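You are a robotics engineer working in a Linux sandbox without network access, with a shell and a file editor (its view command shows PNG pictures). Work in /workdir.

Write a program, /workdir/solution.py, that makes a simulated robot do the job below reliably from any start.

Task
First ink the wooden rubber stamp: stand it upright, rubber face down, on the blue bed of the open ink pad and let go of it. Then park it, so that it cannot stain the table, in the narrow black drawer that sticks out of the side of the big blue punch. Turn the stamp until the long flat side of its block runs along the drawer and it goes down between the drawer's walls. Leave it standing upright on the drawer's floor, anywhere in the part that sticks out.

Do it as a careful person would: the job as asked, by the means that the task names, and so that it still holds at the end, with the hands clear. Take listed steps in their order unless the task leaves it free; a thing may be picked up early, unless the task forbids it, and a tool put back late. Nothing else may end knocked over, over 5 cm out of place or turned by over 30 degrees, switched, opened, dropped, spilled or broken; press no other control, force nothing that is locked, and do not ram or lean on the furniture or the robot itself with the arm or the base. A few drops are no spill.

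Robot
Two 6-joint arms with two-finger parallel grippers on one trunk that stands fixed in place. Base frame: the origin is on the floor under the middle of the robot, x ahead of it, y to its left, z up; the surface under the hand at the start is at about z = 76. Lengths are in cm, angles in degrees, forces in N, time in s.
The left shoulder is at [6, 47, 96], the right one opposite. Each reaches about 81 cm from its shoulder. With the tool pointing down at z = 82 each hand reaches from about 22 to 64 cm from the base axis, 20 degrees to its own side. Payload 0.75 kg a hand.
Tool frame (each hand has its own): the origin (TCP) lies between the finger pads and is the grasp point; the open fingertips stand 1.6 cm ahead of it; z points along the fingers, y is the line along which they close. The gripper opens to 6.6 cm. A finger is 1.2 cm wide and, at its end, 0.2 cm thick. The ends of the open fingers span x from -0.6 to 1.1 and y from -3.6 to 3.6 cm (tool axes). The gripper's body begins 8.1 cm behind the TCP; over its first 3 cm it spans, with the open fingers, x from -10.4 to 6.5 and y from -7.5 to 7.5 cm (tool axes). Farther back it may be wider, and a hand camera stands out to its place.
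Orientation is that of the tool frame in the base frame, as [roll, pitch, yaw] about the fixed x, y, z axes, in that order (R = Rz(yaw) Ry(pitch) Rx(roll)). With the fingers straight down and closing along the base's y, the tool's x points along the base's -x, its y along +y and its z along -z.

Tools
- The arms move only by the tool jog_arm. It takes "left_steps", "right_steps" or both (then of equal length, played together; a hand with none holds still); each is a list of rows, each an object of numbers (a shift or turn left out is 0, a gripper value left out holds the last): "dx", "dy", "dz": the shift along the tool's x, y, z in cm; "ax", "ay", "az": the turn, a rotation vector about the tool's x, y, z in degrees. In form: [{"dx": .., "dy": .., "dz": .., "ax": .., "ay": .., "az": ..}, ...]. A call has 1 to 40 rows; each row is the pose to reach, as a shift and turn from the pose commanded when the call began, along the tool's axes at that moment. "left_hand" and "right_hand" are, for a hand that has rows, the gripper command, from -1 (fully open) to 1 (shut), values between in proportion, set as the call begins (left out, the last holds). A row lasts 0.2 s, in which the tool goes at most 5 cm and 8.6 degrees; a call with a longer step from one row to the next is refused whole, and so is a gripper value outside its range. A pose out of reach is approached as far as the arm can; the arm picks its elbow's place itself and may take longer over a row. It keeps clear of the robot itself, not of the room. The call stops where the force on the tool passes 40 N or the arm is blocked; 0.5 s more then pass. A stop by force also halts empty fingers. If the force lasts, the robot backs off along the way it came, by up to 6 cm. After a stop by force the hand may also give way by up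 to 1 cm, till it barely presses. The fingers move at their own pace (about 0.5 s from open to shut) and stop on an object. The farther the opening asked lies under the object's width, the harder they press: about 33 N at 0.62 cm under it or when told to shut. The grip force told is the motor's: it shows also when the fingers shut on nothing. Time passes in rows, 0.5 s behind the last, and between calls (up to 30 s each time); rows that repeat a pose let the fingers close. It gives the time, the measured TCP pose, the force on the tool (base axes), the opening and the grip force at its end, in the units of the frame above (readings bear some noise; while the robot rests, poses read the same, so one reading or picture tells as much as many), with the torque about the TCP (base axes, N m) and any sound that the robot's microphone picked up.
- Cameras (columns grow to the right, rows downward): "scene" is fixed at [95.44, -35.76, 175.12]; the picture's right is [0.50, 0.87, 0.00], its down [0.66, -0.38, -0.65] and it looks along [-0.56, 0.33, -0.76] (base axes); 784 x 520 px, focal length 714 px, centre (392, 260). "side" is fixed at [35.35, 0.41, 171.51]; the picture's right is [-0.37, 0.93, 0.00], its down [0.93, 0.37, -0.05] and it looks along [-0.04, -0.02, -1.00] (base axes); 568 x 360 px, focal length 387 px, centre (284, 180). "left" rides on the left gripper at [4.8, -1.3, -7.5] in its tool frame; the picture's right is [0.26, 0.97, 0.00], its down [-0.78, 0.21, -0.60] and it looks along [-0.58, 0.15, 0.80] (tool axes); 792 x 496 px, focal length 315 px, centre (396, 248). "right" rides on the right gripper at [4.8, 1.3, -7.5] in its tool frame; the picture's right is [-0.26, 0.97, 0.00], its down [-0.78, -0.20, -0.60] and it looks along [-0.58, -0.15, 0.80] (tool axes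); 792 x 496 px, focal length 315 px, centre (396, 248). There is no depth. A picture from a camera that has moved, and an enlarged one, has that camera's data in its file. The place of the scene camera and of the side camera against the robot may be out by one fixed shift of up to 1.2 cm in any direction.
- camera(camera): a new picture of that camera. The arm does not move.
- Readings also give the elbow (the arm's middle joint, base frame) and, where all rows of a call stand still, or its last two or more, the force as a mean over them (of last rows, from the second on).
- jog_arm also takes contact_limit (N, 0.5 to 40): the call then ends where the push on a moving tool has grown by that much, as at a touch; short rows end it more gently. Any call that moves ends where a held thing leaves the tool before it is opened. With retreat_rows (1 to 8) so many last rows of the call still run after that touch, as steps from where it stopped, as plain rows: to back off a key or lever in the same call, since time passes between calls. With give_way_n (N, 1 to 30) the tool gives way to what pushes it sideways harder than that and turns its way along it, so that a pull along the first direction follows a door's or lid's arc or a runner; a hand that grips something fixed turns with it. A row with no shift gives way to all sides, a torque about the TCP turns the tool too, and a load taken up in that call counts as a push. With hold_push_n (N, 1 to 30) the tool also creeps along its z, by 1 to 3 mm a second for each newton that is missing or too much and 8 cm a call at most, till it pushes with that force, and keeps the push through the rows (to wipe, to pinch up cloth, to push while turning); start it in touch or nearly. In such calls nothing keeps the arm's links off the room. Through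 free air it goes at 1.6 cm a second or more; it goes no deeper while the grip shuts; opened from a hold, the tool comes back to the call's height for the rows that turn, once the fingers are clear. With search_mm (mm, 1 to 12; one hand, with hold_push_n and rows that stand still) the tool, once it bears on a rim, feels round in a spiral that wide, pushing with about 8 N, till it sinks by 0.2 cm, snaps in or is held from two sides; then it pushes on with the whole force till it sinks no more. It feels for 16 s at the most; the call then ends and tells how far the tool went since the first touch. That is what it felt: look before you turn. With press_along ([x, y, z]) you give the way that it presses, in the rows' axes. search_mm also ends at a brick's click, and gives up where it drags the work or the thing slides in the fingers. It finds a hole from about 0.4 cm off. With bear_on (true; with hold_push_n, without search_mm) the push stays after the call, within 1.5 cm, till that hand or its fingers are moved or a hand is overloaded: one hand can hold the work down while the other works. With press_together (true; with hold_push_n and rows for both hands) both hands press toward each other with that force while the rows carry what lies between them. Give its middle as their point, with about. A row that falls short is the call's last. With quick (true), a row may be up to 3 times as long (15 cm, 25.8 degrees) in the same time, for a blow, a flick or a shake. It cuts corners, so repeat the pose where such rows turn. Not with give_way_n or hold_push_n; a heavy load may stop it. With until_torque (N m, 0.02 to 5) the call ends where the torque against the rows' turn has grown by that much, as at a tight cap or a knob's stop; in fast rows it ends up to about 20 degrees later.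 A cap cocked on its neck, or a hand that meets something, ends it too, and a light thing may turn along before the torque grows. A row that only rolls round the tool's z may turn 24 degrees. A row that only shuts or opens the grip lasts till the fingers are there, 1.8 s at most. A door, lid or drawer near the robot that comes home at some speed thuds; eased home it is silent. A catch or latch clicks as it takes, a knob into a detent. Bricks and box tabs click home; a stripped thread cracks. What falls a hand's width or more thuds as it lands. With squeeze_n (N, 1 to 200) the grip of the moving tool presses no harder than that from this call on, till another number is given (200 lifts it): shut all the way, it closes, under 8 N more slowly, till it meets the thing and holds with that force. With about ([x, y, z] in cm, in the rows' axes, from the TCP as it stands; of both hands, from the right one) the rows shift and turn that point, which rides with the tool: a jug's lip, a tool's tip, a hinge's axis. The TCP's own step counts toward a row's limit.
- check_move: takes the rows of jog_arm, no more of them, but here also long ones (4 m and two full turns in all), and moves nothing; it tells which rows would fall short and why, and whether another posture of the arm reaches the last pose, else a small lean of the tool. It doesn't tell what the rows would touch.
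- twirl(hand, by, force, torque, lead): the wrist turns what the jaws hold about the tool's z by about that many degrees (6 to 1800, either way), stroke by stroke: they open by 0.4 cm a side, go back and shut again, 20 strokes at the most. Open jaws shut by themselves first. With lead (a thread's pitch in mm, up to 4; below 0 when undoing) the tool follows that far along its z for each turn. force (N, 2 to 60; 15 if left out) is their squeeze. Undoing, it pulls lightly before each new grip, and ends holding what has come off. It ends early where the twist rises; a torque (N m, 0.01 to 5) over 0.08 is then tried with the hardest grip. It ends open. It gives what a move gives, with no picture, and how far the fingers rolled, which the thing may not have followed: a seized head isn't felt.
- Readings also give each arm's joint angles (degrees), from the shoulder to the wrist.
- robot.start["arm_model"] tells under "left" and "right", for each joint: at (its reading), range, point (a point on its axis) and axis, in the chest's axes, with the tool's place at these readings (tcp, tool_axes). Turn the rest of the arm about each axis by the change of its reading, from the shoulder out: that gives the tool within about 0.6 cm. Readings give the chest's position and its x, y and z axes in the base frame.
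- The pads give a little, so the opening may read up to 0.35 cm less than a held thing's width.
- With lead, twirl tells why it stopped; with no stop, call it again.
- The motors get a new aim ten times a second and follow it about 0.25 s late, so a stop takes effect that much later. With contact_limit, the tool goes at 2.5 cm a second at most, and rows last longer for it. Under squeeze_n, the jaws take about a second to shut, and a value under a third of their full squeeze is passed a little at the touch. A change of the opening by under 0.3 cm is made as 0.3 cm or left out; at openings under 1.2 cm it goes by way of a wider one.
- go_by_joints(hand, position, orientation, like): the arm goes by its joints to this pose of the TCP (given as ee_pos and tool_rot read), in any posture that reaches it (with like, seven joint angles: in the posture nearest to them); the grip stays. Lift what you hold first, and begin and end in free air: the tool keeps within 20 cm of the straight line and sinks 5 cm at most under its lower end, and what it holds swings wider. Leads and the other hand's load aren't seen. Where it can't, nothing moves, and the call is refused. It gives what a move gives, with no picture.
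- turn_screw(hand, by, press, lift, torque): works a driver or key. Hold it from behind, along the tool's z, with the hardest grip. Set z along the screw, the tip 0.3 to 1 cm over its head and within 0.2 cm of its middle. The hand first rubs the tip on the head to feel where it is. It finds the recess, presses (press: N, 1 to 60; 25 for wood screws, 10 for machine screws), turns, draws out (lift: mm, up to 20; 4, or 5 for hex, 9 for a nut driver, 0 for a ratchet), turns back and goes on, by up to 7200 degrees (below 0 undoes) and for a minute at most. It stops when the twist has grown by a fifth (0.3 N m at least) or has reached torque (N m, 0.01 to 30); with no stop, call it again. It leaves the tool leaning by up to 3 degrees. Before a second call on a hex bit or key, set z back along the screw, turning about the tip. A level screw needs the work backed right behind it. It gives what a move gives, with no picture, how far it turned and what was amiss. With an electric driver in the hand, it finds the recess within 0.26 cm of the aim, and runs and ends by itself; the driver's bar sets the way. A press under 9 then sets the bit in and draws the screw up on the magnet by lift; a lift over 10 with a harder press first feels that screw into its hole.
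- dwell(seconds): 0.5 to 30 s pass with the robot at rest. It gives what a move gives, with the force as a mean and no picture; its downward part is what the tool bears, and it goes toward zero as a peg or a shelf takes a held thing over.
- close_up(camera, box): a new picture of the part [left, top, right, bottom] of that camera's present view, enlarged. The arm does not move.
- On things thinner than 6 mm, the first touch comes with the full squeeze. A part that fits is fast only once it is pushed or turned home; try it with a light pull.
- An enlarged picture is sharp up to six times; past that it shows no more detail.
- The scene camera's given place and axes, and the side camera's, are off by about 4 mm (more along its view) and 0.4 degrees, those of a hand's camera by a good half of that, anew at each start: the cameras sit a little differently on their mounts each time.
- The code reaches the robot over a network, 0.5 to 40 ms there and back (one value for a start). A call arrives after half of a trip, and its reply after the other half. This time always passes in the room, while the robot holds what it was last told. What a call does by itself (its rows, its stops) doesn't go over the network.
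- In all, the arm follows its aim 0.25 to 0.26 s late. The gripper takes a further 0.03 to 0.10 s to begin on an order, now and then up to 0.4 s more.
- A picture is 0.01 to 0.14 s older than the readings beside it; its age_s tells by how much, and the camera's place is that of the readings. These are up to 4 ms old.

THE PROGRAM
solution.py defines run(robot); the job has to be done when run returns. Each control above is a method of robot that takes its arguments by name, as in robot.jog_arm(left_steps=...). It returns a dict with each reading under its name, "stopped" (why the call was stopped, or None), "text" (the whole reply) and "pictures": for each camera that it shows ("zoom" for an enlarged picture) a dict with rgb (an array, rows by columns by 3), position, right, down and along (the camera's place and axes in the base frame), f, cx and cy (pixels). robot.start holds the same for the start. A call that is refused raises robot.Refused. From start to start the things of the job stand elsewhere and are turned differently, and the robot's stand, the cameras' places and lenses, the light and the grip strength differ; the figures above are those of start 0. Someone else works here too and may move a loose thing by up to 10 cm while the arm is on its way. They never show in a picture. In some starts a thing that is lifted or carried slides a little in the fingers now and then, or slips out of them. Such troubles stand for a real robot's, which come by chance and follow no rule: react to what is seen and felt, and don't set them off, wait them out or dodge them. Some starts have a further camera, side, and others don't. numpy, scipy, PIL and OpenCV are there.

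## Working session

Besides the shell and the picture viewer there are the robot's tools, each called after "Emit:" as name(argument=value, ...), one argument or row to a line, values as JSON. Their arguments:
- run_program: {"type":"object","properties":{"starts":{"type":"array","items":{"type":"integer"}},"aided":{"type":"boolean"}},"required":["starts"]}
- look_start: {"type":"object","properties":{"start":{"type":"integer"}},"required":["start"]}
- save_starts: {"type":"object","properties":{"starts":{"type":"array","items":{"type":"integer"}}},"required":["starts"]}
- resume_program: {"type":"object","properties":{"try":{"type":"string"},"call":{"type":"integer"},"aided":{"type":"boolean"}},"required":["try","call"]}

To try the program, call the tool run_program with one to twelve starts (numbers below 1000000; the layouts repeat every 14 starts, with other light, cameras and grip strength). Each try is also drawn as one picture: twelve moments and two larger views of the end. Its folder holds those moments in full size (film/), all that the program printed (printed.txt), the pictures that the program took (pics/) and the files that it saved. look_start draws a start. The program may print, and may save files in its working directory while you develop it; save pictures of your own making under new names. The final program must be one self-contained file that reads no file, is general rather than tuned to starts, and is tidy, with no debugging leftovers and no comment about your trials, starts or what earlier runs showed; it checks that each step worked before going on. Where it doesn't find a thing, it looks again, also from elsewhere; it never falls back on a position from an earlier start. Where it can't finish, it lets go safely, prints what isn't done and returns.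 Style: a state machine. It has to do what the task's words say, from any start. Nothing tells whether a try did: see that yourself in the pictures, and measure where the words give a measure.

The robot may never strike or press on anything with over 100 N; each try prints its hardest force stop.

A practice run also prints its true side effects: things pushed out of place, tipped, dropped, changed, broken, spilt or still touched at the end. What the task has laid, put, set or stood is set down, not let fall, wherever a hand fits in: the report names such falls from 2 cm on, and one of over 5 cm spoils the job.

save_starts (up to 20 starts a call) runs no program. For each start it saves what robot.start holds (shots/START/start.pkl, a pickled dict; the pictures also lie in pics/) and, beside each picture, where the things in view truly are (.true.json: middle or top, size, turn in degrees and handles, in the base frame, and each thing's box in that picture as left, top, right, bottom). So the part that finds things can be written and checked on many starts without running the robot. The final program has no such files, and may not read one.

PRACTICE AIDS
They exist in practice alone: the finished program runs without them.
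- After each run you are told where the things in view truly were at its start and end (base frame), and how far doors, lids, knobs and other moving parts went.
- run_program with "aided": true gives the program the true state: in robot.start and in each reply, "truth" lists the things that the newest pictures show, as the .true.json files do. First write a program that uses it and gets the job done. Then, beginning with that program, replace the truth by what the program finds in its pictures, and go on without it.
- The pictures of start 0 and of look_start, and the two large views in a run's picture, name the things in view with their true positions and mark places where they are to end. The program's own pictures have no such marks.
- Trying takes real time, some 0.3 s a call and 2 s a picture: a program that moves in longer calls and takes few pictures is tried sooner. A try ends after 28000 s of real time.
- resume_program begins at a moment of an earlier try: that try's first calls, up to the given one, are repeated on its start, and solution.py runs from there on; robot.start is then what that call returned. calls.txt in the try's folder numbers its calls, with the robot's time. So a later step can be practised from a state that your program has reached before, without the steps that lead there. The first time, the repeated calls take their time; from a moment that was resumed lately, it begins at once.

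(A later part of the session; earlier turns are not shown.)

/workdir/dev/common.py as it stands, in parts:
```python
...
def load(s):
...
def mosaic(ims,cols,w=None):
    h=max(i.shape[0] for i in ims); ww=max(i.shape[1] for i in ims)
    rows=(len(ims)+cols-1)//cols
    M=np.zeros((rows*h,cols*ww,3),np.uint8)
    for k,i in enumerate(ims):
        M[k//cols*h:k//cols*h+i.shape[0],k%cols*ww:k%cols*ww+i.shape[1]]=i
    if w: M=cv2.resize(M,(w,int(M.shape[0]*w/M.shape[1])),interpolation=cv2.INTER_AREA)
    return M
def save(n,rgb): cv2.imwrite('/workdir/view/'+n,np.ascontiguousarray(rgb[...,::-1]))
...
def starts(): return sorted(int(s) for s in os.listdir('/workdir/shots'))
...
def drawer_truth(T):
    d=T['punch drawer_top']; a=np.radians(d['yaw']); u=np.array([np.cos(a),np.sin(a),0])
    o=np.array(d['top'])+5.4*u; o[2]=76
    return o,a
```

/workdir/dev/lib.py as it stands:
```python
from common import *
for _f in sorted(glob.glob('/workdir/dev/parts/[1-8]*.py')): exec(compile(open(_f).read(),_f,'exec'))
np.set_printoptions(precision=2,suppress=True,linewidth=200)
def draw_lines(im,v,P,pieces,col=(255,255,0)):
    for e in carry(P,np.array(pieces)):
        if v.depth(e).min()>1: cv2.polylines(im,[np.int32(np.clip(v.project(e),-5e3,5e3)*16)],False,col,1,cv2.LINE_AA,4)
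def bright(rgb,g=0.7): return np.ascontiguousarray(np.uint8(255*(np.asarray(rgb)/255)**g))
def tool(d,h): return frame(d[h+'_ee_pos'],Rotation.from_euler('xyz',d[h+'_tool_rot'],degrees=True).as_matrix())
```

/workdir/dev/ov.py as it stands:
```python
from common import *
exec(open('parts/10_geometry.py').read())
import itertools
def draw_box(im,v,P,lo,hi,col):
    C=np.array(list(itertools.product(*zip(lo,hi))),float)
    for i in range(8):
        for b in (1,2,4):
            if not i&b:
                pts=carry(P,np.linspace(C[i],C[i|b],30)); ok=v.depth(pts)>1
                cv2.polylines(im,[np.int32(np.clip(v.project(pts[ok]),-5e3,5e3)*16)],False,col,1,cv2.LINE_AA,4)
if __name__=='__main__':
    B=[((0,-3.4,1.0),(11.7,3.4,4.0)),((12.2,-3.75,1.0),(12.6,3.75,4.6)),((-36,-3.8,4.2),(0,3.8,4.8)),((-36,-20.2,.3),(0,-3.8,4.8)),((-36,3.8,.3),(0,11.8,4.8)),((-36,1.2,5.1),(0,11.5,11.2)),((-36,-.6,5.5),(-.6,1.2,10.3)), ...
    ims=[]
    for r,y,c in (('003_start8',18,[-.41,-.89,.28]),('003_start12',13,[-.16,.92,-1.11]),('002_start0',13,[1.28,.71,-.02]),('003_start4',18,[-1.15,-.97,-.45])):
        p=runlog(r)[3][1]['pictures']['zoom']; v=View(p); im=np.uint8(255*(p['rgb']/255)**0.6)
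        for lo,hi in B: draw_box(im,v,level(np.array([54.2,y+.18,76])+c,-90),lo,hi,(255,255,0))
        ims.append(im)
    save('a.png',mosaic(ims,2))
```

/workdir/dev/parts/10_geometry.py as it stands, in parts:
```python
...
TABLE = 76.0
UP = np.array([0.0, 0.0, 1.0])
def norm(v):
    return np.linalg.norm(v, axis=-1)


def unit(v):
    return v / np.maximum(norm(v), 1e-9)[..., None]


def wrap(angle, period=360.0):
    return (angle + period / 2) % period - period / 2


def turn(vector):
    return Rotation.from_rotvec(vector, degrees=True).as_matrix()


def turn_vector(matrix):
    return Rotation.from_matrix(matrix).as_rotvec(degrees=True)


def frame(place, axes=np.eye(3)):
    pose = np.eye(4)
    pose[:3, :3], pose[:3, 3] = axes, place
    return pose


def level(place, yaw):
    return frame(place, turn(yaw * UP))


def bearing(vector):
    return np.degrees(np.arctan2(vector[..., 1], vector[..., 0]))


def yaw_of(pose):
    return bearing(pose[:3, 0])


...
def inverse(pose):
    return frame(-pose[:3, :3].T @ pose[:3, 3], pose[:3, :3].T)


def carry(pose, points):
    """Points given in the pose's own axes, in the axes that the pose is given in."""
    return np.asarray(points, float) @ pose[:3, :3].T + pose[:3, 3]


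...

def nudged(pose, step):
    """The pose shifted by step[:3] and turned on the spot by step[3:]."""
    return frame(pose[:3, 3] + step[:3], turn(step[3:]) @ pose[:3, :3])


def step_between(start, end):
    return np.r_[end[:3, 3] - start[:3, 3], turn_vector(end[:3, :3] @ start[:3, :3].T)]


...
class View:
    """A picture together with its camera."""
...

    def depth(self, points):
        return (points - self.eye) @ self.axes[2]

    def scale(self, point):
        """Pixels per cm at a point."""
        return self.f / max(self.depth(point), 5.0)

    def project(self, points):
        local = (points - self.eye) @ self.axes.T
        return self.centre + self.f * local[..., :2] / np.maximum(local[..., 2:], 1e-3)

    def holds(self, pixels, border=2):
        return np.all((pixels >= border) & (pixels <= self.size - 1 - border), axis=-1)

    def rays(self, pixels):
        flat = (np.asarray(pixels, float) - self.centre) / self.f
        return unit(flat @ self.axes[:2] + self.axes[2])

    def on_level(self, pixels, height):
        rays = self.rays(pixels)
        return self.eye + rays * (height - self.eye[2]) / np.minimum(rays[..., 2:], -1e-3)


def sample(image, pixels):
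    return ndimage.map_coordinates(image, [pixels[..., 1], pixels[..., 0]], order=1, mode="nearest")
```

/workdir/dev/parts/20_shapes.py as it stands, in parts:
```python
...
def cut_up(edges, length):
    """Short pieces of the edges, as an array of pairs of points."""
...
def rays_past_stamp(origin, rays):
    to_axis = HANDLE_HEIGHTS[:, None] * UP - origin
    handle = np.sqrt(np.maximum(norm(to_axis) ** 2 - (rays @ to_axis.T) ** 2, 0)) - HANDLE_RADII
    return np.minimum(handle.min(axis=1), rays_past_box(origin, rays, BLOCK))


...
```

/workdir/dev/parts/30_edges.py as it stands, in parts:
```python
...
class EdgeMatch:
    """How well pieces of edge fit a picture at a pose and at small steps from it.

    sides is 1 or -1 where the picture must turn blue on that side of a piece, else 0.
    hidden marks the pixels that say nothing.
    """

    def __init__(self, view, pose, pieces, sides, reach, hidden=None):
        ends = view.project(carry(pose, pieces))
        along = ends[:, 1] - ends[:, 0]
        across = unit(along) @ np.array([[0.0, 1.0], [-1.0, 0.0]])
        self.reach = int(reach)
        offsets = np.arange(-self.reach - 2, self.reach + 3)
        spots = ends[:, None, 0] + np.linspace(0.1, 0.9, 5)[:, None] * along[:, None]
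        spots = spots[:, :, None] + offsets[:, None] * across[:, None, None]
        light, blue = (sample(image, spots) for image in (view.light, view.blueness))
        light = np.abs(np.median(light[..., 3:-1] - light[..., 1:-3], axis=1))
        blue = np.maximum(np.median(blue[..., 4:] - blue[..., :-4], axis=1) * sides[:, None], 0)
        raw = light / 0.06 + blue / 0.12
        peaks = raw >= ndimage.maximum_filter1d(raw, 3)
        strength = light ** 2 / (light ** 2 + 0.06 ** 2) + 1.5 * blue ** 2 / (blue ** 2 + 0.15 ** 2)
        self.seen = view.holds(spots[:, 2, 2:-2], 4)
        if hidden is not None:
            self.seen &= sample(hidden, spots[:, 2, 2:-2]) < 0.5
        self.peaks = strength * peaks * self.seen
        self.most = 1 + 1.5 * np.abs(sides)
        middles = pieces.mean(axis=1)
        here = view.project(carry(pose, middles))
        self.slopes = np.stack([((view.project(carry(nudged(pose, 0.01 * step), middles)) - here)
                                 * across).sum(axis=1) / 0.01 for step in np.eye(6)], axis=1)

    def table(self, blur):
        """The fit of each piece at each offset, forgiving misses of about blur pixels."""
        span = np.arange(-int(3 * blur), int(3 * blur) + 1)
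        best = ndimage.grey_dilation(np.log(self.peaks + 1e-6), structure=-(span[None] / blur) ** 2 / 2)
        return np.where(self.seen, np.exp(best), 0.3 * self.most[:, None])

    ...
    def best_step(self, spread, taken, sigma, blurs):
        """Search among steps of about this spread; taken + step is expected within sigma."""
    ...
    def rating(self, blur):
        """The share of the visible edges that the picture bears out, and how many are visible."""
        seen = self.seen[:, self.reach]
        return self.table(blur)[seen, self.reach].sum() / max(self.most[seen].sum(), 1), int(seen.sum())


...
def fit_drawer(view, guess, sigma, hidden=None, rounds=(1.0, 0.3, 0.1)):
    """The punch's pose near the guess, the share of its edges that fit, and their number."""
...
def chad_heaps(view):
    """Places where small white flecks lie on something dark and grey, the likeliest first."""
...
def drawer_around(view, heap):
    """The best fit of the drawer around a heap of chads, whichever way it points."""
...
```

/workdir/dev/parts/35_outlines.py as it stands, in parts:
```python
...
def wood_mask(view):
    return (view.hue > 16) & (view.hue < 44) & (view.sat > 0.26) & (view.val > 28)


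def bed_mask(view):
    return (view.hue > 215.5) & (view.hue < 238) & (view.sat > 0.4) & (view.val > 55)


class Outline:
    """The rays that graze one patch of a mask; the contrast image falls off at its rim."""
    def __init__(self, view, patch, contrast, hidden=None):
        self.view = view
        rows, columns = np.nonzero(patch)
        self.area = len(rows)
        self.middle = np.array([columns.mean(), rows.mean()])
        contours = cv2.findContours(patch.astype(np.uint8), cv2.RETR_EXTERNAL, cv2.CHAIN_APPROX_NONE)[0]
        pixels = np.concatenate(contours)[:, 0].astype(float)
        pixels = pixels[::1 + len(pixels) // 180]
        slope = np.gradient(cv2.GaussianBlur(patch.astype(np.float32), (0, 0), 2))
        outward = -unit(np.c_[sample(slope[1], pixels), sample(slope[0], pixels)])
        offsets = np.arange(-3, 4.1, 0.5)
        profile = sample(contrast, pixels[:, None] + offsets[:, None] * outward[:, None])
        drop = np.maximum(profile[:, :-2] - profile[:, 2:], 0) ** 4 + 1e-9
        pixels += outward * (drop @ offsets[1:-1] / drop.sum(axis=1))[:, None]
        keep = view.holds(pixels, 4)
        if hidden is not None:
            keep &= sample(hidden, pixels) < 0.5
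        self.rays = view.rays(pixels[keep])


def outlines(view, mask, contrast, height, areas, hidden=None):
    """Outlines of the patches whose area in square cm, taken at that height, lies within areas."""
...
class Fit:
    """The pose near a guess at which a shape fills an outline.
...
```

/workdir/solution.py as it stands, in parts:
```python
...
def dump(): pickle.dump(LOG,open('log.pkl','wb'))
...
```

View /workdir/view/a.png

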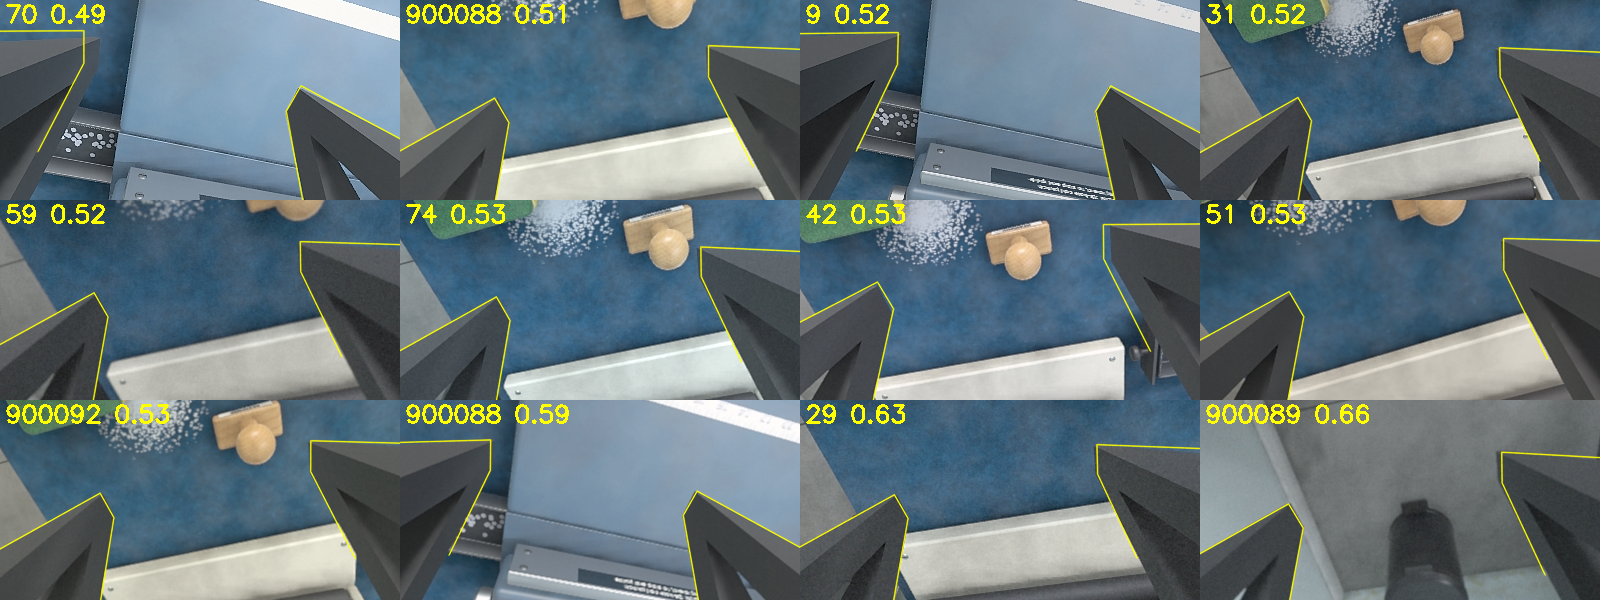

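```bash
cd /workdir/dev; cat >> parts/30_edges.py <<'E'
def finger_edges(opening):
    """The outline of both fingertips as the hand's camera sees it, in tool axes."""
    near, far = np.array([0.88, 0.08, 1.6]), np.array([-0.13, 0.04, 1.6])
    outline = np.array([[0.93, 2.7, -0.7], near, far, [-1.06, 0.17, -1.6]]) + [0, opening / 2, 0]
    one = cut_up(list(zip(outline[:-1], outline[1:])), 0.3)
    return np.concatenate([one, one[:, ::-1] * [1, -1, 1]])


def camera_offset(view, tool, opening):
    """Where the fingers appear against where they are (tool axes), and how well they fit."""
    pieces = finger_edges(opening)
    sides = np.full(len(pieces), 1.0)
    sigma = np.array([0.3, 0.3, 0.3, 0, 0, 0])
    pose = tool
    for share in (1.0, 0.3):
        match = EdgeMatch(view, pose, pieces, sides, 40 * share + 4)
        blurs = np.geomspace(4 * share + 1, 1.2, 3)
        pose = nudged(pose, match.best_step(share * sigma, step_between(tool, pose), sigma, blurs))
    return (inverse(tool) @ pose)[:3, 3], EdgeMatch(view, pose, pieces, sides, 8).rating(1.5)[0]


def finger_mask(view, tool, opening):
    """The pixels of a hand's picture that its fingers may cover."""
    section = np.array([[0.95, -0.05, 1.7], [-0.2, -0.05, 1.7], [1.0, 0.3, 1.7], [1.05, 3.7, -1.6],
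                        [2.1, 0.0, -3.0], [2.3, 2.5, -3.0], [-2.4, 0.0, -5.5], [1.0, 0.0, -5.5],
                        [1.0, 4.0, -5.5], [-2.4, 4.0, -5.5]]) + [0, opening / 2, 0]
    mask = np.zeros(view.val.shape, np.uint8)
    for side in (-1, 1):
        pixels = np.clip(view.project(carry(tool, section * [1, side, 1])), -3000, 3000)
        cv2.fillConvexPoly(mask, cv2.convexHull(pixels.astype(np.int32)), 1)
    return cv2.dilate(mask, np.ones((5, 5))) > 0


E
cat >> parts/35_outlines.py <<'E'
def wood_outlines(view, height, hidden=None):
    return outlines(view, wood_mask(view), view.smooth[..., 0] - view.smooth[..., 2], height, (4, 110), hidden)


def find_bed(view, slack, hidden=None, guess=None):
    """The best Fit of the pad's bed, or None. slack is the camera's error in height and in tilt."""
    height = TABLE + BED_HEIGHT
    sigma = [5, 5, slack[0], slack[1], slack[1], 60]
    fits = []
    for outline in outlines(view, bed_mask(view), view.smooth[..., 2] - view.smooth[..., 1],
                            height, (8, 120), hidden):
        place = view.on_level(outline.middle, height)
        guesses = [level(place, yaw) for yaw in range(0, 180, 45)] + ([] if guess is None else [guess])
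        fits += [Fit(outline, rays_past_bed, start, sigma) for start in guesses]
    return max((fit for fit in fits if fit.share > 0.35), key=lambda fit: fit.share, default=None)


def find_stamp(view, slack, support=TABLE, hidden=None):
    """The best Fit of the stamp at rest on a surface of about that height, or None."""
    sigma = [5, 5, slack[0], slack[1], slack[1], 60]
    fits = []
    for outline in wood_outlines(view, support + 3.5, hidden):
        place = view.on_level(outline.middle, support + 3.5) - 3.5 * UP
        fits += [Fit(outline, rays_past_stamp, level(place, yaw), sigma, KNOB) for yaw in range(0, 180, 45)]
    return max((fit for fit in fits if fit.share > 0.35), key=lambda fit: fit.share, default=None)


E
cat > t_find.py <<'E'
import os; os.environ['OMP_NUM_THREADS']=os.environ['OPENBLAS_NUM_THREADS']='1'
from lib import *
import time
from multiprocessing import Pool
def one(s):
    d,T=load(s); out={}
    S=level(np.array(T['rubber stamp']['centre'])-3.9*UP,T['rubber stamp']['yaw']); B=level(T['ink pad_top']['top'],T['ink pad_top']['yaw'])
    for cam in ('scene','side','right'):
        v=View(d['pictures'][cam]); slack=(0.5,0.5); hid=None
        if cam=='right':
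            P=tool(d,cam); off,r=camera_offset(v,P,6.6); v.eye-=P[:3,:3]@off; slack=(2,4); out['mount']=[s,*off,r]
            hid=np.float32(finger_mask(v,P,6.6))
        for n,f,X in (('stamp',find_stamp,S),('bed',find_bed,B)):
            t=time.time(); F=f(v,slack,hidden=hid)
            if F is None: out[n,cam]=[s]+[np.nan]*8; continue
            Q=F.pose
            if abs(wrap(yaw_of(Q)-yaw_of(X)))>90: Q=Q@level([0,0,0],180)
            e=step_between(X,Q) if cam!='right' else step_between(P,X@inverse(Q)@P)
            out[n,cam]=[s,*e,F.share,time.time()-t]
    return out
R=Pool(2).map(one,starts())
for k in R[0]:
    A=np.array([r[k] for r in R]); print(k,'none:',A[np.isnan(A[:,1]),0].astype(int) if np.isnan(A[:,1]).sum()<12 else np.isnan(A[:,1]).sum()); print(np.nanpercentile(A[:,1:],[0,5,50,95,100],axis=0))
E
time python3 t_find.py
```

```text
('stamp', 'scene') none: []
[[ -1.69  -1.43  -0.56  -0.29  -0.26 -18.4    0.74   0.09]
 [ -0.9   -0.91  -0.31  -0.19  -0.2   -2.82   0.79   0.09]
 [  0.26   0.05  -0.03   0.     0.09   0.27   1.     0.11]
 [  1.21   0.98   0.24   0.18   0.22   1.27   1.     0.16]
 [  1.54   1.77   0.37   0.29   0.37   3.29   1.     0.32]]
('bed', 'scene') none: []
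[[ -1.8   -3.79  -1.01  -0.55  -0.65 -89.22   0.48   0.08]
 [ -1.05  -0.95  -0.89  -0.37  -0.46  -0.68   0.88   0.08]
 [ -0.04  -0.01  -0.35  -0.01  -0.21   0.03   1.     0.1 ]
 [  0.84   1.14   0.01   0.28   0.18   0.59   1.     0.14]
 [  1.24   2.11   0.47   0.56   0.28   0.83   1.     0.17]]
('stamp', 'side') none: []
[[-1.03 -1.04 -0.32 -0.25 -0.28 -5.53  0.76  0.08]
 [-0.62 -0.9  -0.3  -0.13 -0.25 -2.19  0.88  0.08]
 [ 0.19  0.05 -0.09 -0.01 -0.14  0.23  1.    0.09]
 [ 0.84  0.88  0.12  0.11  0.08  4.95  1.    0.12]
 [ 1.12  1.13  0.27  0.14  0.13  7.82  1.    0.15]]
('bed', 'side') none: []
[[-1.18 -0.97 -0.4  -0.09 -0.08 -0.76  0.82  0.07]
 [-0.7  -0.79 -0.27 -0.06 -0.05 -0.48  0.97  0.08]
 [ 0.08  0.02 -0.08 -0.    0.    0.13  1.    0.09]
 [ 0.77  0.91  0.18  0.04  0.05  0.62  1.    0.13]
 [ 0.95  1.16  0.27  0.15  0.08  1.2   1.    0.17]]
mount none: []
[[-0.55 -0.41 -0.61  0.28]
 [-0.41 -0.28 -0.45  0.38]
 [-0.04 -0.02 -0.05  0.49]
 [ 0.41  0.21  0.33  0.62]
 [ 0.66  0.37  0.42  0.67]]
('stamp', 'right') none: [900089 900093]
[[-0.04 -1.25 -0.41 -2.16 -1.55 -4.24  0.74  0.09]
 [ 0.07 -0.49 -0.21 -1.37 -0.65 -3.76  0.75  0.09]
 [ 0.41  0.03  0.13  0.66  2.09 -0.76  0.99  0.11]
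 [ 1.23  0.38  0.54  2.75  3.88  3.44  1.    0.14]
 [ 1.47  0.55  1.06  3.08  4.73  5.42  1.    0.15]]
('bed', 'right') none: 49
[[-12.69  -0.97 -11.82  -0.36  -7.79 -87.06   0.98   0.06]
 [ -6.29  -0.86  -0.44  -0.11  -2.5  -44.89   1.     0.07]
 [ -0.44   0.05  -0.14   0.86   0.12  -0.99   1.     0.08]
 [ 16.58  27.2    0.53   2.28   1.71  87.29   1.     0.11]
 [ 26.89  33.62   0.63   2.56   1.83  89.61   1.     0.13]]
real	0m32.102s
user	1m0.688s
sys	0m0.837s
```

```bash
cd /workdir/dev; cat > parts/40_robot.py <<'E'
# ---------------------------------------------------------------------------
# The robot: readings, pictures and moves.
# ---------------------------------------------------------------------------

class Trouble(Exception):
    """A step did not work out; the job goes on from a fresh look."""


class Rig:
    """The robot with its newest readings."""

    def __init__(self, robot):
        self.robot = robot
        self.readings = dict(robot.start)
        self.fixed_cameras = [name for name in ("scene", "side") if name in robot.start["pictures"]]
        self.arms = [Arm(self, name) for name in ("left", "right")]

    def call(self, control, **arguments):
        reply = getattr(self.robot, control)(**arguments)
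        self.readings.update(reply)
        return reply

    def look(self, camera):
        return View(self.call("camera", camera=camera)["pictures"][camera])

    def look_closer(self, camera, view, point, radius):
        """An enlarged picture of what lies within radius of a point of the view."""
        half = min(radius * view.scale(point) / view.size[1], 0.5) * view.size
        middle = np.clip(view.project(point), half, view.size - half)
        box = [int(edge) for edge in np.r_[middle - half, middle + half]]
        return View(self.call("close_up", camera=camera, box=box)["pictures"]["zoom"])


class Arm:
    """One arm. Its soft joints trail the command, so the command is tracked beside the reading."""

    ROW_KEYS = ("dx", "dy", "dz", "ax", "ay", "az")

    def __init__(self, rig, name):
        self.rig, self.name = rig, name
        model = rig.readings["arm_model"][name]
        shoulder, elbow, wrist = (np.array(model["point"][joint]) for joint in (1, 3, 5))
        self.shoulder = shoulder + rig.readings["chest position"]
        self.upper, self.fore = norm(elbow - shoulder), norm(wrist - elbow)
        self.hand = norm(model["tcp"] - wrist)
        self.command = self.pose
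        self.mount, self.mount_rating = np.zeros(3), 0.0

    def reading(self, key):
        return self.rig.readings[f"{self.name}_{key}"]

    @property
    def pose(self):
        return frame(self.reading("ee_pos"),
                     Rotation.from_euler("xyz", self.reading("tool_rot"), degrees=True).as_matrix())

    @property
    def opening(self):
        return self.reading("opening")

    def look(self):
        """The hand's picture, its camera put where the fingers show it to be, and the fingers' mask."""
        view, tool = self.rig.look(self.name), self.pose
        if self.opening > 6:
            offset, rating = camera_offset(view, tool, self.opening)
            if rating > max(self.mount_rating, 0.25):
                self.mount, self.mount_rating = offset, rating
        view.eye -= tool[:3, :3] @ self.mount
        return view, finger_mask(view, tool, self.opening).astype(np.float32)

    def play(self, poses, **options):
        """Command these poses, one a row. Returns why the arm stopped early, or None."""
        for first in range(0, len(poses), 40):
            batch = poses[first:first + 40]
            rows = [dict(zip(self.ROW_KEYS, step_between(np.eye(4), inverse(self.command) @ pose).tolist()))
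                    for pose in batch]
            stopped = self.rig.call("jog_arm", **{f"{self.name}_steps": rows}, **options)["stopped"]
            self.command = batch[-1]
            lag = step_between(self.pose, self.command)
            if stopped or norm(lag[:3]) > 4 or norm(lag[3:]) > 9:
                self.command = self.pose
                return stopped or "the arm fell short"
        return None

    def move(self, *targets, pace=2.0):
        """Go through the targets in straight lines, at pace cm a row."""
        poses, last = [], self.command
        for target in targets:
            step = step_between(last, target)
            count = 1 + int(max(norm(step[:3]) / pace, norm(step[3:]) / min(4 * pace, 7)))
            poses += [nudged(last, step * share) for share in np.linspace(0, 1, count + 1)[1:]]
            last = target
        stopped = self.play(poses)
        if stopped:
            raise Trouble(f"the {self.name} arm stopped: {stopped}")

    def move_by(self, step, pace=1.0):
        self.move(nudged(self.command, step), pace=pace)

    def settle(self, target, within=0.15, pace=1.0, tries=6):
        """Correct the command until the reading is at the target."""
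        for _ in range(tries):
            miss = step_between(self.pose, target)
            if norm(miss[:3]) < within and norm(miss[3:]) < 1 + 3 * within:
                return
            self.move_by(miss, pace)

    def grip(self, command, **options):
        self.play([self.command] * 4, **{f"{self.name}_hand": command}, **options)

    def joints(self, poses):
        """Wrist and elbow for an array of tool poses."""
        wrist = poses[..., :3, 3] - self.hand * poses[..., :3, 2]
        span = np.minimum(norm(wrist - self.shoulder), self.upper + self.fore - 0.01)[..., None]
        toward = unit(wrist - self.shoulder)
        along = (span ** 2 + self.upper ** 2 - self.fore ** 2) / (2 * span)
        rise = np.sqrt(np.maximum(self.upper ** 2 - along ** 2, 0)) * unit(UP - toward * toward[..., 2:])
        return wrist, self.shoulder + along * toward + rise

    def strain(self, poses):
        """0 for a pose that is easy to reach, 1 at the limit of a joint or near a singular posture."""
        wrist, elbow = self.joints(poses)
        out = wrist - self.shoulder
        forearm, pointing = unit(wrist - elbow), poses[..., :3, 2]
        elbow_axis, wrist_axis = unit(np.cross(UP, out)), unit(np.cross(forearm, pointing))

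        def angle(a, b):
            return np.degrees(np.arccos(np.clip((a * b).sum(axis=-1), -1, 1)))

        full = self.upper + self.fore
        measures = [(norm(out), full - 7, full - 0.8), (norm(out), 20, 14), (norm(out[..., :2]), 15, 7),
                    (angle(forearm, pointing), 35, 12), (angle(forearm, pointing), 100, 122),
                    (angle(elbow_axis, wrist_axis), 50, 120), (angle(wrist_axis, poses[..., :3, 1]), 110, 165)]
        return np.max([np.maximum((value - easy) / (limit - easy), 0) for value, easy, limit in measures], axis=0)


E
cat > parts/50_plan.py <<'E'
# ---------------------------------------------------------------------------
# Choosing a grasp. The knob is a ball, so the hand may come from any side.
# ---------------------------------------------------------------------------

PINCH = np.array([0.3, 0.0, 0.2])  # where the middle of the knob belongs, in tool axes
STAND_OFF = 7.0                    # the hand begins its approach this far from the knob
ROBOT_PLATE = np.array([[[-20.0, -60.0, 78.0], [17.5, 60.0, 83.5]]])

# The hand as balls (x, y, z, radius): rail, both camera housings, open fingers, wrist.
HAND_BALLS = np.array(
    [[x, y, -8.3, 1.7] for x in (-1.2, 1.2) for y in (-6.2, -3.1, 0, 3.1, 6.2)]
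    + [[-8.0, 0, -10.8, 3.0], [-4.5, 0, -11.0, 2.0], [5.4, 0, -8.2, 2.0]]
    + [[x, y, -4.8, 1.5] for x in (-1.0, 1.2) for y in (-4.4, 4.4)]
    + [[0.2, y, -2.0, 1.3] for y in (-4.0, 4.0)]
    + [[0, 0, z, 3.5] for z in (-12.0, -16.0, -20.0)])


def hand_axes(heading, lean):
    """Tool axes with the fingers leaning from straight down toward the heading."""
    return turn(heading * UP) @ turn([0, -lean, 0]) @ np.diag([-1.0, 1.0, -1.0])


def backed_off(poses, distance):
    return poses @ frame([0, 0, -distance])


def raised(poses, height):
    return frame(height * UP) @ poses


def gap_to_boxes(points, boxes):
    outside = np.maximum(boxes[:, 0] - points[..., None, :], points[..., None, :] - boxes[:, 1])
    return (norm(np.maximum(outside, 0)) + np.minimum(outside.max(axis=-1), 0)).min(axis=-1)


def clearance(poses, punch):
    """The gap between the hand and the punch, the robot's plate or low things on the table."""
    balls = HAND_BALLS[:, :3] @ np.swapaxes(poses[..., :3, :3], -1, -2) + poses[..., None, :3, 3]
    gaps = np.minimum(balls[..., 2] - TABLE - 1.5, gap_to_boxes(balls, ROBOT_PLATE))
    if punch is not None:
        boxes = np.concatenate([DRAWER_BOXES, PUNCH_BOXES])
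        gaps = np.minimum(gaps, gap_to_boxes(carry(inverse(punch), balls), boxes))
    return (gaps - HAND_BALLS[:, 3]).min(axis=-1)


def awkwardness(arm, poses, punch):
    """A cost for each pose: about 0 if easy, over 10 if out of reach or touching something."""
    strain, gap = arm.strain(poses), clearance(poses, punch)
    return (3 * strain ** 2 + 100 * np.maximum(strain - 0.9, 0)
            + 0.4 * np.maximum(4.5 - gap, 0) ** 2 + 10 * np.maximum(1 - gap, 0))


class Transfer:
    """The easiest way to take the standing stamp and stand it at the goal: arm, heading, lean."""

    def __init__(self, arms, stamp, goal, punch):
        options = [(heading, lean) for heading in range(-180, 180, 10) for lean in range(0, 61, 5)]
        knob = carry(stamp, KNOB)
        takes = np.array([frame(knob, hand_axes(*option)) for option in options]) @ frame(-PINCH)
        leaning = ((np.array(options)[:, 1] - 15) / 20) ** 2
        self.cost = np.inf
        for arm in arms:
            taking = np.maximum(awkwardness(arm, takes, punch), awkwardness(arm, raised(takes, 4), punch))
            nearest = wrap(yaw_of(goal) - yaw_of(stamp), 180)
            for swing in (nearest, nearest - np.copysign(180, nearest)):
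                puts = level(carry(goal, KNOB), swing) @ frame(-knob) @ takes
                halfway = level((knob + carry(goal, KNOB)) / 2 + 4 * UP, swing / 2) @ frame(-knob) @ takes
                costs = taking + leaning + (swing / 120) ** 2 + np.max(
                    [awkwardness(arm, poses, punch) for poses in (halfway, raised(puts, 5), puts)], axis=0)
                best = np.argmin(costs)
                if costs[best] < self.cost:
                    self.cost, self.arm, self.swing = costs[best], arm, swing
                    self.heading, self.lean = options[best]
                    self.take, self.put = takes[best], puts[best]


E
cat > t_plan.py <<'E'
from lib import *
import time
class R: pass
for s in range(14):
    d,T=load(s); r=R(); r.start=d; rig=Rig(r)
    S=level(np.array(T['rubber stamp']['centre'])-3.9*UP,T['rubber stamp']['yaw']); B=level(T['ink pad_top']['top'],T['ink pad_top']['yaw'])
    o,a=drawer_truth(T); D=level(o,np.degrees(a)); G=D@frame([6.3,0,1.5]); txt=f'{s:2d}'
    for A,Z in ((S,B),(B,G)):
        t=Transfer(rig.arms,A,Z,D)
        txt+=f' | {t.arm.name:5s} cost {t.cost:4.1f} head {t.heading:4d} lean {t.lean:2d} swing {t.swing:4.0f} strain {t.arm.strain(raised(t.take,4)):.2f} {t.arm.strain(raised(t.put,5)):.2f} gap {clearance(t.take,D):.1f} {clearance(t.put,D):.1f}'
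    print(txt)
E
time python3 t_plan.py; python3 - <<'E'
from ov import *
ims=[]
for s in (6,8,3,0):
    d,T=load(s); v=View(d['pictures']['scene']); im=np.uint8(255*(v.rgb/255)**0.6); draw_box(im,v,np.eye(4),[-20.0, -60.0, 78.0], [17.5, 60.0, 83.5],(255,255,0)); ims.append(im)
save('a.png',mosaic(ims,2,1200))
E
```

```text
 0 | right cost  0.5 head  -50 lean 15 swing   81 strain 0.00 0.00 gap 5.6 6.5 | right cost  4.6 head  130 lean 45 swing  -81 strain 0.02 0.80 gap 6.4 3.9
 1 | right cost  0.4 head  110 lean 25 swing  -38 strain 0.00 0.01 gap 5.4 5.3 | left  cost  3.3 head  -20 lean 30 swing   38 strain 0.00 0.32 gap 3.3 2.4
 2 | right cost  0.1 head   60 lean 15 swing  -46 strain 0.00 0.00 gap 5.6 6.7 | right cost  2.4 head    0 lean 40 swing   46 strain 0.00 0.46 gap 4.2 4.0
 3 | right cost  0.0 head   60 lean 15 swing   -1 strain 0.00 0.00 gap 5.6 7.0 | left  cost  3.9 head   10 lean 35 swing    1 strain 0.00 0.57 gap 6.7 2.2
 4 | right cost  0.4 head  120 lean 20 swing  -74 strain 0.00 0.00 gap 5.5 5.2 | left  cost  4.1 head  -80 lean 20 swing   74 strain 0.00 0.29 gap 4.9 1.5
 5 | left  cost  1.7 head  -30 lean 35 swing   19 strain 0.45 0.00 gap 5.3 5.0 | left  cost  3.8 head   40 lean 40 swing  -19 strain 0.10 0.71 gap 6.3 2.9
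 6 | right cost  1.3 head    0 lean  0 swing  -78 strain 0.00 0.26 gap 4.0 5.8 | right cost  1.6 head  -20 lean 25 swing   78 strain 0.00 0.00 gap 4.9 3.0
 7 | right cost  0.5 head  -40 lean 15 swing   87 strain 0.00 0.00 gap 5.6 4.9 | left  cost  4.1 head  -90 lean 25 swing   93 strain 0.00 0.19 gap 4.2 1.7
 8 | left  cost  0.8 head  -60 lean 30 swing  -60 strain 0.07 0.00 gap 5.4 5.5 | left  cost  3.8 head  -60 lean 20 swing   60 strain 0.00 0.36 gap 5.8 1.6
 9 | right cost  0.1 head   30 lean 15 swing  -39 strain 0.00 0.00 gap 5.6 7.0 | left  cost  4.0 head  -20 lean 35 swing   39 strain 0.00 0.80 gap 5.2 2.6
10 | right cost  2.2 head   10 lean 40 swing   18 strain 0.15 0.37 gap 5.1 5.7 | left  cost  5.8 head   10 lean 35 swing  -18 strain 0.06 0.69 gap 5.2 1.5
11 | right cost  0.3 head   50 lean 15 swing  -62 strain 0.00 0.00 gap 5.6 7.0 | right cost  4.6 head  -20 lean 45 swing   62 strain 0.01 0.82 gap 4.2 3.8
12 | right cost  0.5 head  -30 lean 15 swing   86 strain 0.00 0.00 gap 5.6 7.0 | right cost  4.7 head  130 lean 45 swing  -86 strain 0.00 0.81 gap 6.4 3.8
13 | right cost  0.5 head   90 lean 25 swing  -23 strain 0.00 0.27 gap 5.4 6.8 | left  cost  2.2 head    0 lean 35 swing   23 strain 0.00 0.33 gap 4.8 2.9
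real	0m8.777s
user	0m7.776s
sys	0m1.172s
```

View /workdir/view/a.png

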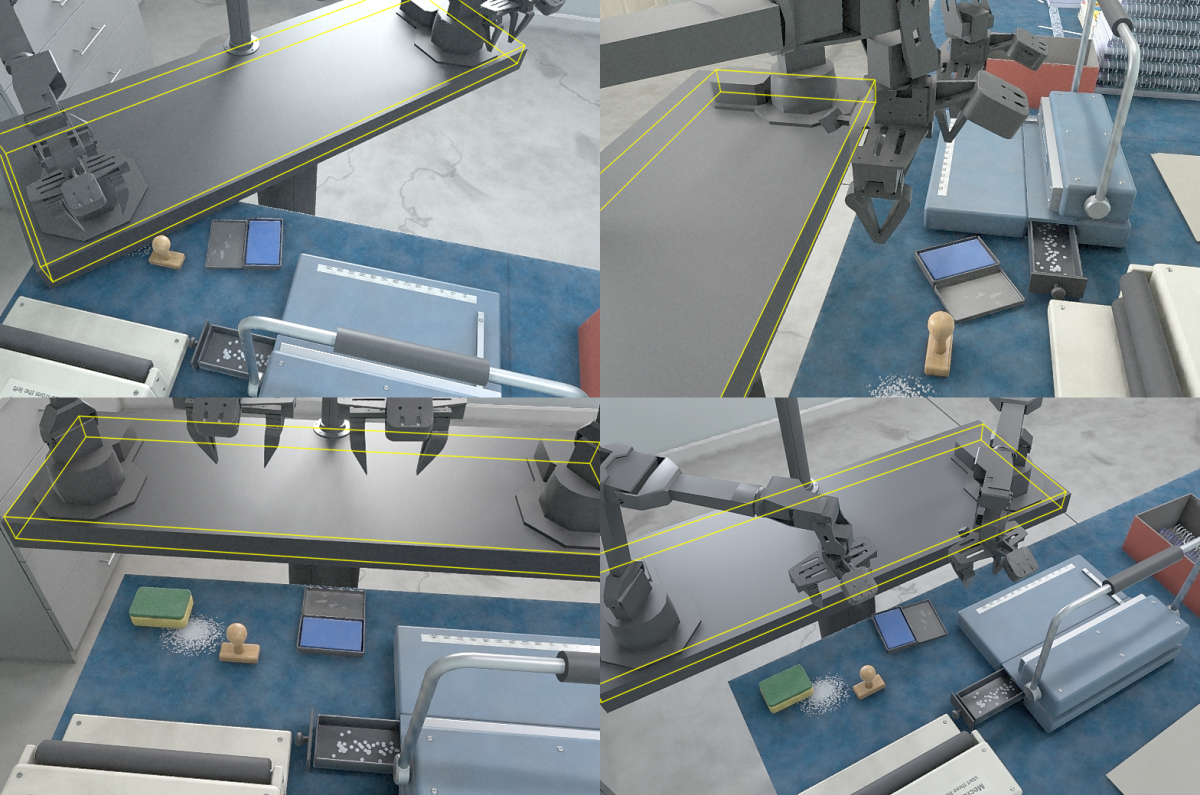

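```bash
cd /workdir/dev; python3 - <<'E'
s=open('parts/40_robot.py').read()
a=s.index('class Arm:'); b=s.index('    def move(self')
s=s[:a]+'''class Arm:
    """One arm.

    Its soft joints trail the command, so the command is tracked beside the reading. The hand is
    truly turned a few degrees from what is read; skew holds that turn as last seen in a picture.
    """

    ROW_KEYS = ("dx", "dy", "dz", "ax", "ay", "az")

    def __init__(self, rig, name):
        self.rig, self.name = rig, name
        model = rig.readings["arm_model"][name]
        shoulder, elbow, wrist = (np.array(model["point"][joint]) for joint in (1, 3, 5))
        self.shoulder = shoulder + rig.readings["chest position"]
        self.upper, self.fore = norm(elbow - shoulder), norm(wrist - elbow)
        self.hand = norm(model["tcp"] - wrist)
        self.skew = np.eye(3)
        self.sent = self.read_pose()
        self.mount, self.mount_rating = np.zeros(3), 0.0

    def reading(self, key):
        return self.rig.readings[f"{self.name}_{key}"]

    def read_pose(self):
        return frame(self.reading("ee_pos"),
                     Rotation.from_euler("xyz", self.reading("tool_rot"), degrees=True).as_matrix())

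    @property
    def pose(self):
        return turned(self.read_pose(), self.skew)

    @property
    def command(self):
        return turned(self.sent, self.skew)

    @property
    def opening(self):
        return self.reading("opening")

    def look(self):
        """The hand's picture, with its camera put where the fingers in it show it to be."""
        view, tool = self.rig.look(self.name), self.pose
        view.turn_about(tool[:3, 3], self.skew)
        if self.opening > 6:
            offset, rating = camera_offset(view, tool, self.opening)
            if rating > max(self.mount_rating, 0.25):
                self.mount, self.mount_rating = offset, rating
        view.eye -= tool[:3, :3] @ self.mount
        view.hidden = finger_mask(view, tool, self.opening)
        return view

    def level_by(self, seen, yaw=None):
        """Correct the skew so that a thing seen by this hand stands level; returns its level pose."""
        correction = turn((yaw_of(seen) if yaw is None else yaw) * UP) @ seen[:3, :3].T
        self.skew = correction @ self.skew
        tip = self.pose[:3, 3]
        return frame(tip, correction) @ frame(-tip) @ seen

    def play(self, poses, **options):
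        """Command these poses, one a row. Returns why the arm stopped early, or None."""
        for first in range(0, len(poses), 40):
            batch = [turned(pose, self.skew.T) for pose in poses[first:first + 40]]
            rows = [dict(zip(self.ROW_KEYS, step_between(np.eye(4), inverse(self.sent) @ pose).tolist()))
                    for pose in batch]
            stopped = self.rig.call("jog_arm", **{f"{self.name}_steps": rows}, **options)["stopped"]
            self.sent = batch[-1]
            lag = step_between(self.pose, self.command)
            if stopped or norm(lag[:3]) > 5 or norm(lag[3:]) > 10:
                self.sent = self.read_pose()
                return stopped or "it fell short"
        return None

'''+s[b:]
open('parts/40_robot.py','w').write(s)
s=open('parts/10_geometry.py').read()
s=s.replace('''def nudged(''','''def turned(pose, matrix):
    return frame(pose[:3, 3], matrix @ pose[:3, :3])


def nudged(''').replace('''
    def depth(self''','''        self.hidden = np.zeros(self.val.shape, bool)

    def turn_about(self, point, matrix):
        self.eye = point + matrix @ (self.eye - point)
        self.axes = self.axes @ matrix.T

    def depth(self''').replace('''    def rays(self''','''    def shows(self, pixels):
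        """Which pixels lie in the picture with nothing of the robot's in front."""
        spots = np.clip(np.rint(pixels), 0, self.size - 1).astype(int)
        return self.holds(pixels, 4) & ~self.hidden[spots[..., 1], spots[..., 0]]

    def rays(self''')
open('parts/10_geometry.py','w').write(s)
s=open('parts/30_edges.py').read()
s=s.replace('''        self.seen = view.holds(spots[:, 2, 2:-2], 4)
        if hidden is not None:
            self.seen &= sample(hidden, spots[:, 2, 2:-2]) < 0.5
''','''        self.seen = view.shows(spots[:, 2, 2:-2])
''').replace(', hidden=None','').replace(', hidden)',')').replace("    hidden marks the pixels that say nothing.\n","")
open('parts/30_edges.py','w').write(s)
s=open('parts/35_outlines.py').read()
s=s.replace('''        keep = view.holds(pixels, 4)
        if hidden is not None:
            keep &= sample(hidden, pixels) < 0.5
        self.rays = view.rays(pixels[keep])''','''        self.rays = view.rays(pixels[view.shows(pixels)])''').replace(', hidden=None','').replace(', hidden)',')')
open('parts/35_outlines.py','w').write(s)
s=open('parts/50_plan.py').read()
s=s.replace("[[[-20.0, -60.0, 78.0], [17.5, 60.0, 83.5]]]","[[[-24.0, -61.0, 77.0], [18.0, 61.0, 82.5]]]")
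s+='''def route(arm, start, end, punch):
    """Poses for the empty hand, swinging round the shoulder, raised and drawn in as far as need be."""
    def polar(pose):
        out = pose[:3, 3] - arm.shoulder
        heading = bearing(pose[:3, 1]) - 90
        rest = turn_vector(hand_axes(heading, 0).T @ pose[:3, :3])
        return np.r_[bearing(out), norm(out[:2]), pose[2, 3], wrap(heading - bearing(out)), rest]

    def pose_at(values):
        place = arm.shoulder * [1, 1, 0] + turn(values[0] * UP) @ [values[1], 0, values[2]]
        return frame(place, hand_axes(values[0] + values[3], 0) @ turn(values[4:]))

    shares = np.linspace(0, 1, 13)[1:, None]
    direct = polar(start) * (1 - shares) + polar(end) * shares
    bulge = np.minimum(1.5 * np.sin(np.pi * shares), 1)
    routes = [(0.2 * (rise + pull), np.array([pose_at(values) for values in
                                              direct + bulge * [0, -pull, rise, 0, 0, 0, 0]]))
              for rise in (2, 6, 10) for pull in (0, 5, 10, -5)]
    return min(routes, key=lambda way: abs(way[0]) + awkwardness(arm, way[1], punch).sum())[1]


'''
s=s.replace("routes = [(0.2 * (rise + pull)","routes = [(0.2 * (rise + abs(pull))").replace("abs(way[0])","way[0]")
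open('parts/50_plan.py','w').write(s)
E
cat > parts/60_job.py <<'E'
# ---------------------------------------------------------------------------
# The job.
# ---------------------------------------------------------------------------

SPOT_IN_DRAWER = np.array([6.3, 0.0, DRAWER_FLOOR])


class Job:
    def __init__(self, robot):
        self.rig = Rig(robot)
        self.stamp = self.bed = self.punch = None
        self.arm = self.plan = self.held = None
        self.inked = False

    def run(self):
        state = self.survey
        while state:
            state = state()

    @property
    def goal(self):
        return self.punch @ frame(SPOT_IN_DRAWER) if self.inked else self.bed

    def survey(self):
        view = View(self.rig.robot.start["pictures"]["scene"])
        self.stamp = find_stamp(view, (0, 0)).pose
        self.bed = find_bed(view, (0, 0)).pose
        for heap in chad_heaps(view):
            pose, rating, count = drawer_around(self.rig.look_closer("scene", view, heap, 14), heap)
            print("drawer", rating, count)
            if rating > 0.5:
                self.punch = pose
                break
        return self.approach

    def park(self, arm):
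        if norm((arm.pose[:3, 3] - arm.shoulder)[:2]) > 30:
            arm.move(*route(arm, arm.command, frame(arm.shoulder + [25, 0, 4], hand_axes(0, 0)), self.punch), pace=4)

    def approach(self):
        self.plan = Transfer(self.rig.arms, self.stamp, self.goal, self.punch)
        arm = self.arm = self.plan.arm
        print("plan", arm.name, self.plan.cost, self.plan.heading, self.plan.lean, self.plan.swing)
        for other in self.rig.arms:
            if other is not arm:
                self.park(other)
        arm.move(*route(arm, arm.command, backed_off(self.plan.take, STAND_OFF), self.punch), pace=4)
        for distance in (3.5, 0, 0, 0):
            fit = find_stamp(arm.look(), (2, 4), self.stamp[2, 3])
            self.stamp = arm.level_by(fit.pose)
            target = backed_off(frame(carry(self.stamp, KNOB), self.plan.take[:3, :3]) @ frame(-PINCH), distance)
            miss = step_between(arm.pose, target)
            print("stamp", self.stamp[:3, 3], yaw_of(self.stamp), fit.share, fit.doubt, "miss", miss, "skew", turn_vector(arm.skew), arm.mount)
            if norm(miss[:3]) < 0.2:
                break
            arm.settle(target)
        return self.grasp

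    def see_held(self, view):
        guess = self.arm.pose @ self.held
        outline = Outline(view, wood_mask(view) & near_stamp(view, guess, 1.5), view.smooth[..., 0] - view.smooth[..., 2])
        fit = Fit(outline, rays_past_stamp, guess, [0.5, 0.5, 0.5, 8, 8, 8], KNOB)
        held = inverse(self.arm.pose) @ fit.pose
        print("held", carry(held, KNOB), step_between(self.held, held)[3:], fit.share, fit.doubt, self.arm.opening)
        self.held = held
        view.hidden |= near_stamp(view, fit.pose, 0.35)

    def grasp(self):
        arm = self.arm
        self.held = inverse(arm.pose) @ self.stamp
        arm.grip(1)
        self.see_held(arm.look())
        arm.settle(raised(arm.pose, TABLE + 4.2 - self.stamp[2, 3]), 0.4)
        self.see_held(arm.look())
        return self.carry

    def carry(self):
        arm = self.arm
        start = arm.pose @ self.held
        swing = self.plan.swing + wrap(yaw_of(self.goal) - yaw_of(start) - self.plan.swing, 180)
        hover = 4.5 if self.inked else 2.2
        end = self.goal[:3, 3] + hover * UP
        length = norm(end - start[:3, 3])
        place, yaw = start[:3, 3], yaw_of(start)
        stop = max(0, 1 - 8 / length)
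        arm.move(*[level(place + (end - place) * [stop * s, stop * s, s], yaw + swing * s) @ inverse(self.held) for s in np.linspace(0, 1, 9)[1:]], pace=1.5)
        yaw += swing
        for turn_ in range(5):
            view = arm.look()
            self.see_held(view)
            if self.inked:
                pose, rating, count = fit_drawer(view, self.punch, np.array([1.2, 1.2, 0.8, 2, 2, 3]))
                print("drawer", step_between(self.punch, pose), rating, count)
                self.punch = arm.level_by(pose, yaw_of(self.punch))
            else:
                fit = find_bed(view, (1, 3), self.bed)
                if fit:
                    print("bed", step_between(self.bed, fit.pose), fit.share, fit.doubt)
                    self.bed = arm.level_by(fit.pose)
            yaw += wrap(yaw_of(self.goal) - yaw, 180)
            target = level(self.goal[:3, 3] + hover * UP, yaw) @ inverse(self.held)
            miss = step_between(arm.pose @ self.held, target @ self.held)
            print("miss", miss, "skew", turn_vector(arm.skew))
            if norm(miss[:2]) < 0.3:
                break
            arm.settle(target, 0.2)
        return self.lower

    def lower(self):
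        arm = self.arm
        height = (arm.pose @ self.held)[2, 3] - self.goal[2, 3]
        arm.settle(raised(arm.pose, 1.2 - height), 0.2)
        arm.look()
        slow = 0
        for _ in range(16):
            before = arm.pose[2, 3]
            arm.move_by(np.r_[0, 0, -0.25, 0, 0, 0])
            print("down", before - arm.pose[2, 3], (arm.pose @ self.held)[:3, 3] - self.goal[:3, 3], arm.reading("force"), arm.reading("ft_torque"))
            slow += before - arm.pose[2, 3] < 0.1
            if slow >= 4:
                break
        self.see_held(arm.look())
        arm.grip(-0.4)
        arm.look()
        arm.move(backed_off(arm.command, STAND_OFF), pace=1.0)
        arm.grip(-1)
        self.stamp = arm.level_by(find_stamp(arm.look(), (2, 4), self.goal[2, 3]).pose)
        if self.inked:
            self.park(arm)
            self.rig.look("scene")
            return None
        self.inked = True
        return self.approach


def run(robot):
    Job(robot).run()
E
cat >> parts/35_outlines.py <<'E'
def near_stamp(view, pose, margin):
    """The pixels within margin of the stamp at that pose."""
    coarse = view.size // 4
    pixels = np.stack(np.meshgrid(*(4 * np.arange(count) + 1.5 for count in coarse)), axis=-1)
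    gaps = rays_past_stamp(carry(inverse(pose), view.eye), view.rays(pixels.reshape(-1, 2)) @ pose[:3, :3])
    return cv2.resize(gaps.reshape(coarse[::-1]), tuple(view.size.tolist())) < margin


E
cat > parts/90_log.py <<'E'


# practice-only logger
import pickle as _pickle, traceback as _tb, io as _io, sys as _sys
np.set_printoptions(precision=2, suppress=True, linewidth=220)
_run = run
class _Spy:
    def __init__(s, robot): s._r = robot; s.start = robot.start; s.Refused = robot.Refused; s.log = [('start', {}, robot.start)]; s.last = None
    def __getattr__(s, n):
        def f(**k):
            r = getattr(s._r, n)(**k); s.log.append((n, k, r))
            if r.get('stopped') or r.get('sound'): print('   #%d' % (len(s.log) - 1), n, 'STOPPED', r.get('stopped'), r.get('sound'))
            extra = [l for l in r['text'].split('\n') if n == 'jog_arm' and not l.startswith(('left_', 'right_', 'time', 'chest', 'left joints', 'right joints'))]
            if extra: print('   #%d' % (len(s.log) - 1), extra)
            t = [t for t in r.get('truth') or [] if t['name'] == 'rubber stamp']
            if r['pictures']: print('   #%d' % (len(s.log) - 1), k.get('camera'), *(('true', t[0]['centre'], t[0].get('yaw'), t[0].get('tilt')) if t else ()))
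            return r
        return f
def run(robot):
    spy = _Spy(robot); out = _sys.stdout; _sys.stdout = buf = _io.StringIO()
    try: _run(spy)
    except Exception: print(_tb.format_exc())
    finally:
        _sys.stdout = out; open('log.txt', 'w').write(buf.getvalue()); _pickle.dump(spy.log, open('log.pkl', 'wb'))
        print('\n'.join(buf.getvalue().strip().split('\n')[-1:]))
E
cat > build.sh <<'E'
cd /workdir/dev/parts
if [ "$1" = final ]; then cat [0-8]*.py > /workdir/solution.py; else cat [0-8]*.py 90_log.py $@ > /workdir/solution.py; fi
python3 -c "import ast;ast.parse(open('/workdir/solution.py').read())"; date
E
sh build.sh
```

```text
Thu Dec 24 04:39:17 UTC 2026
```

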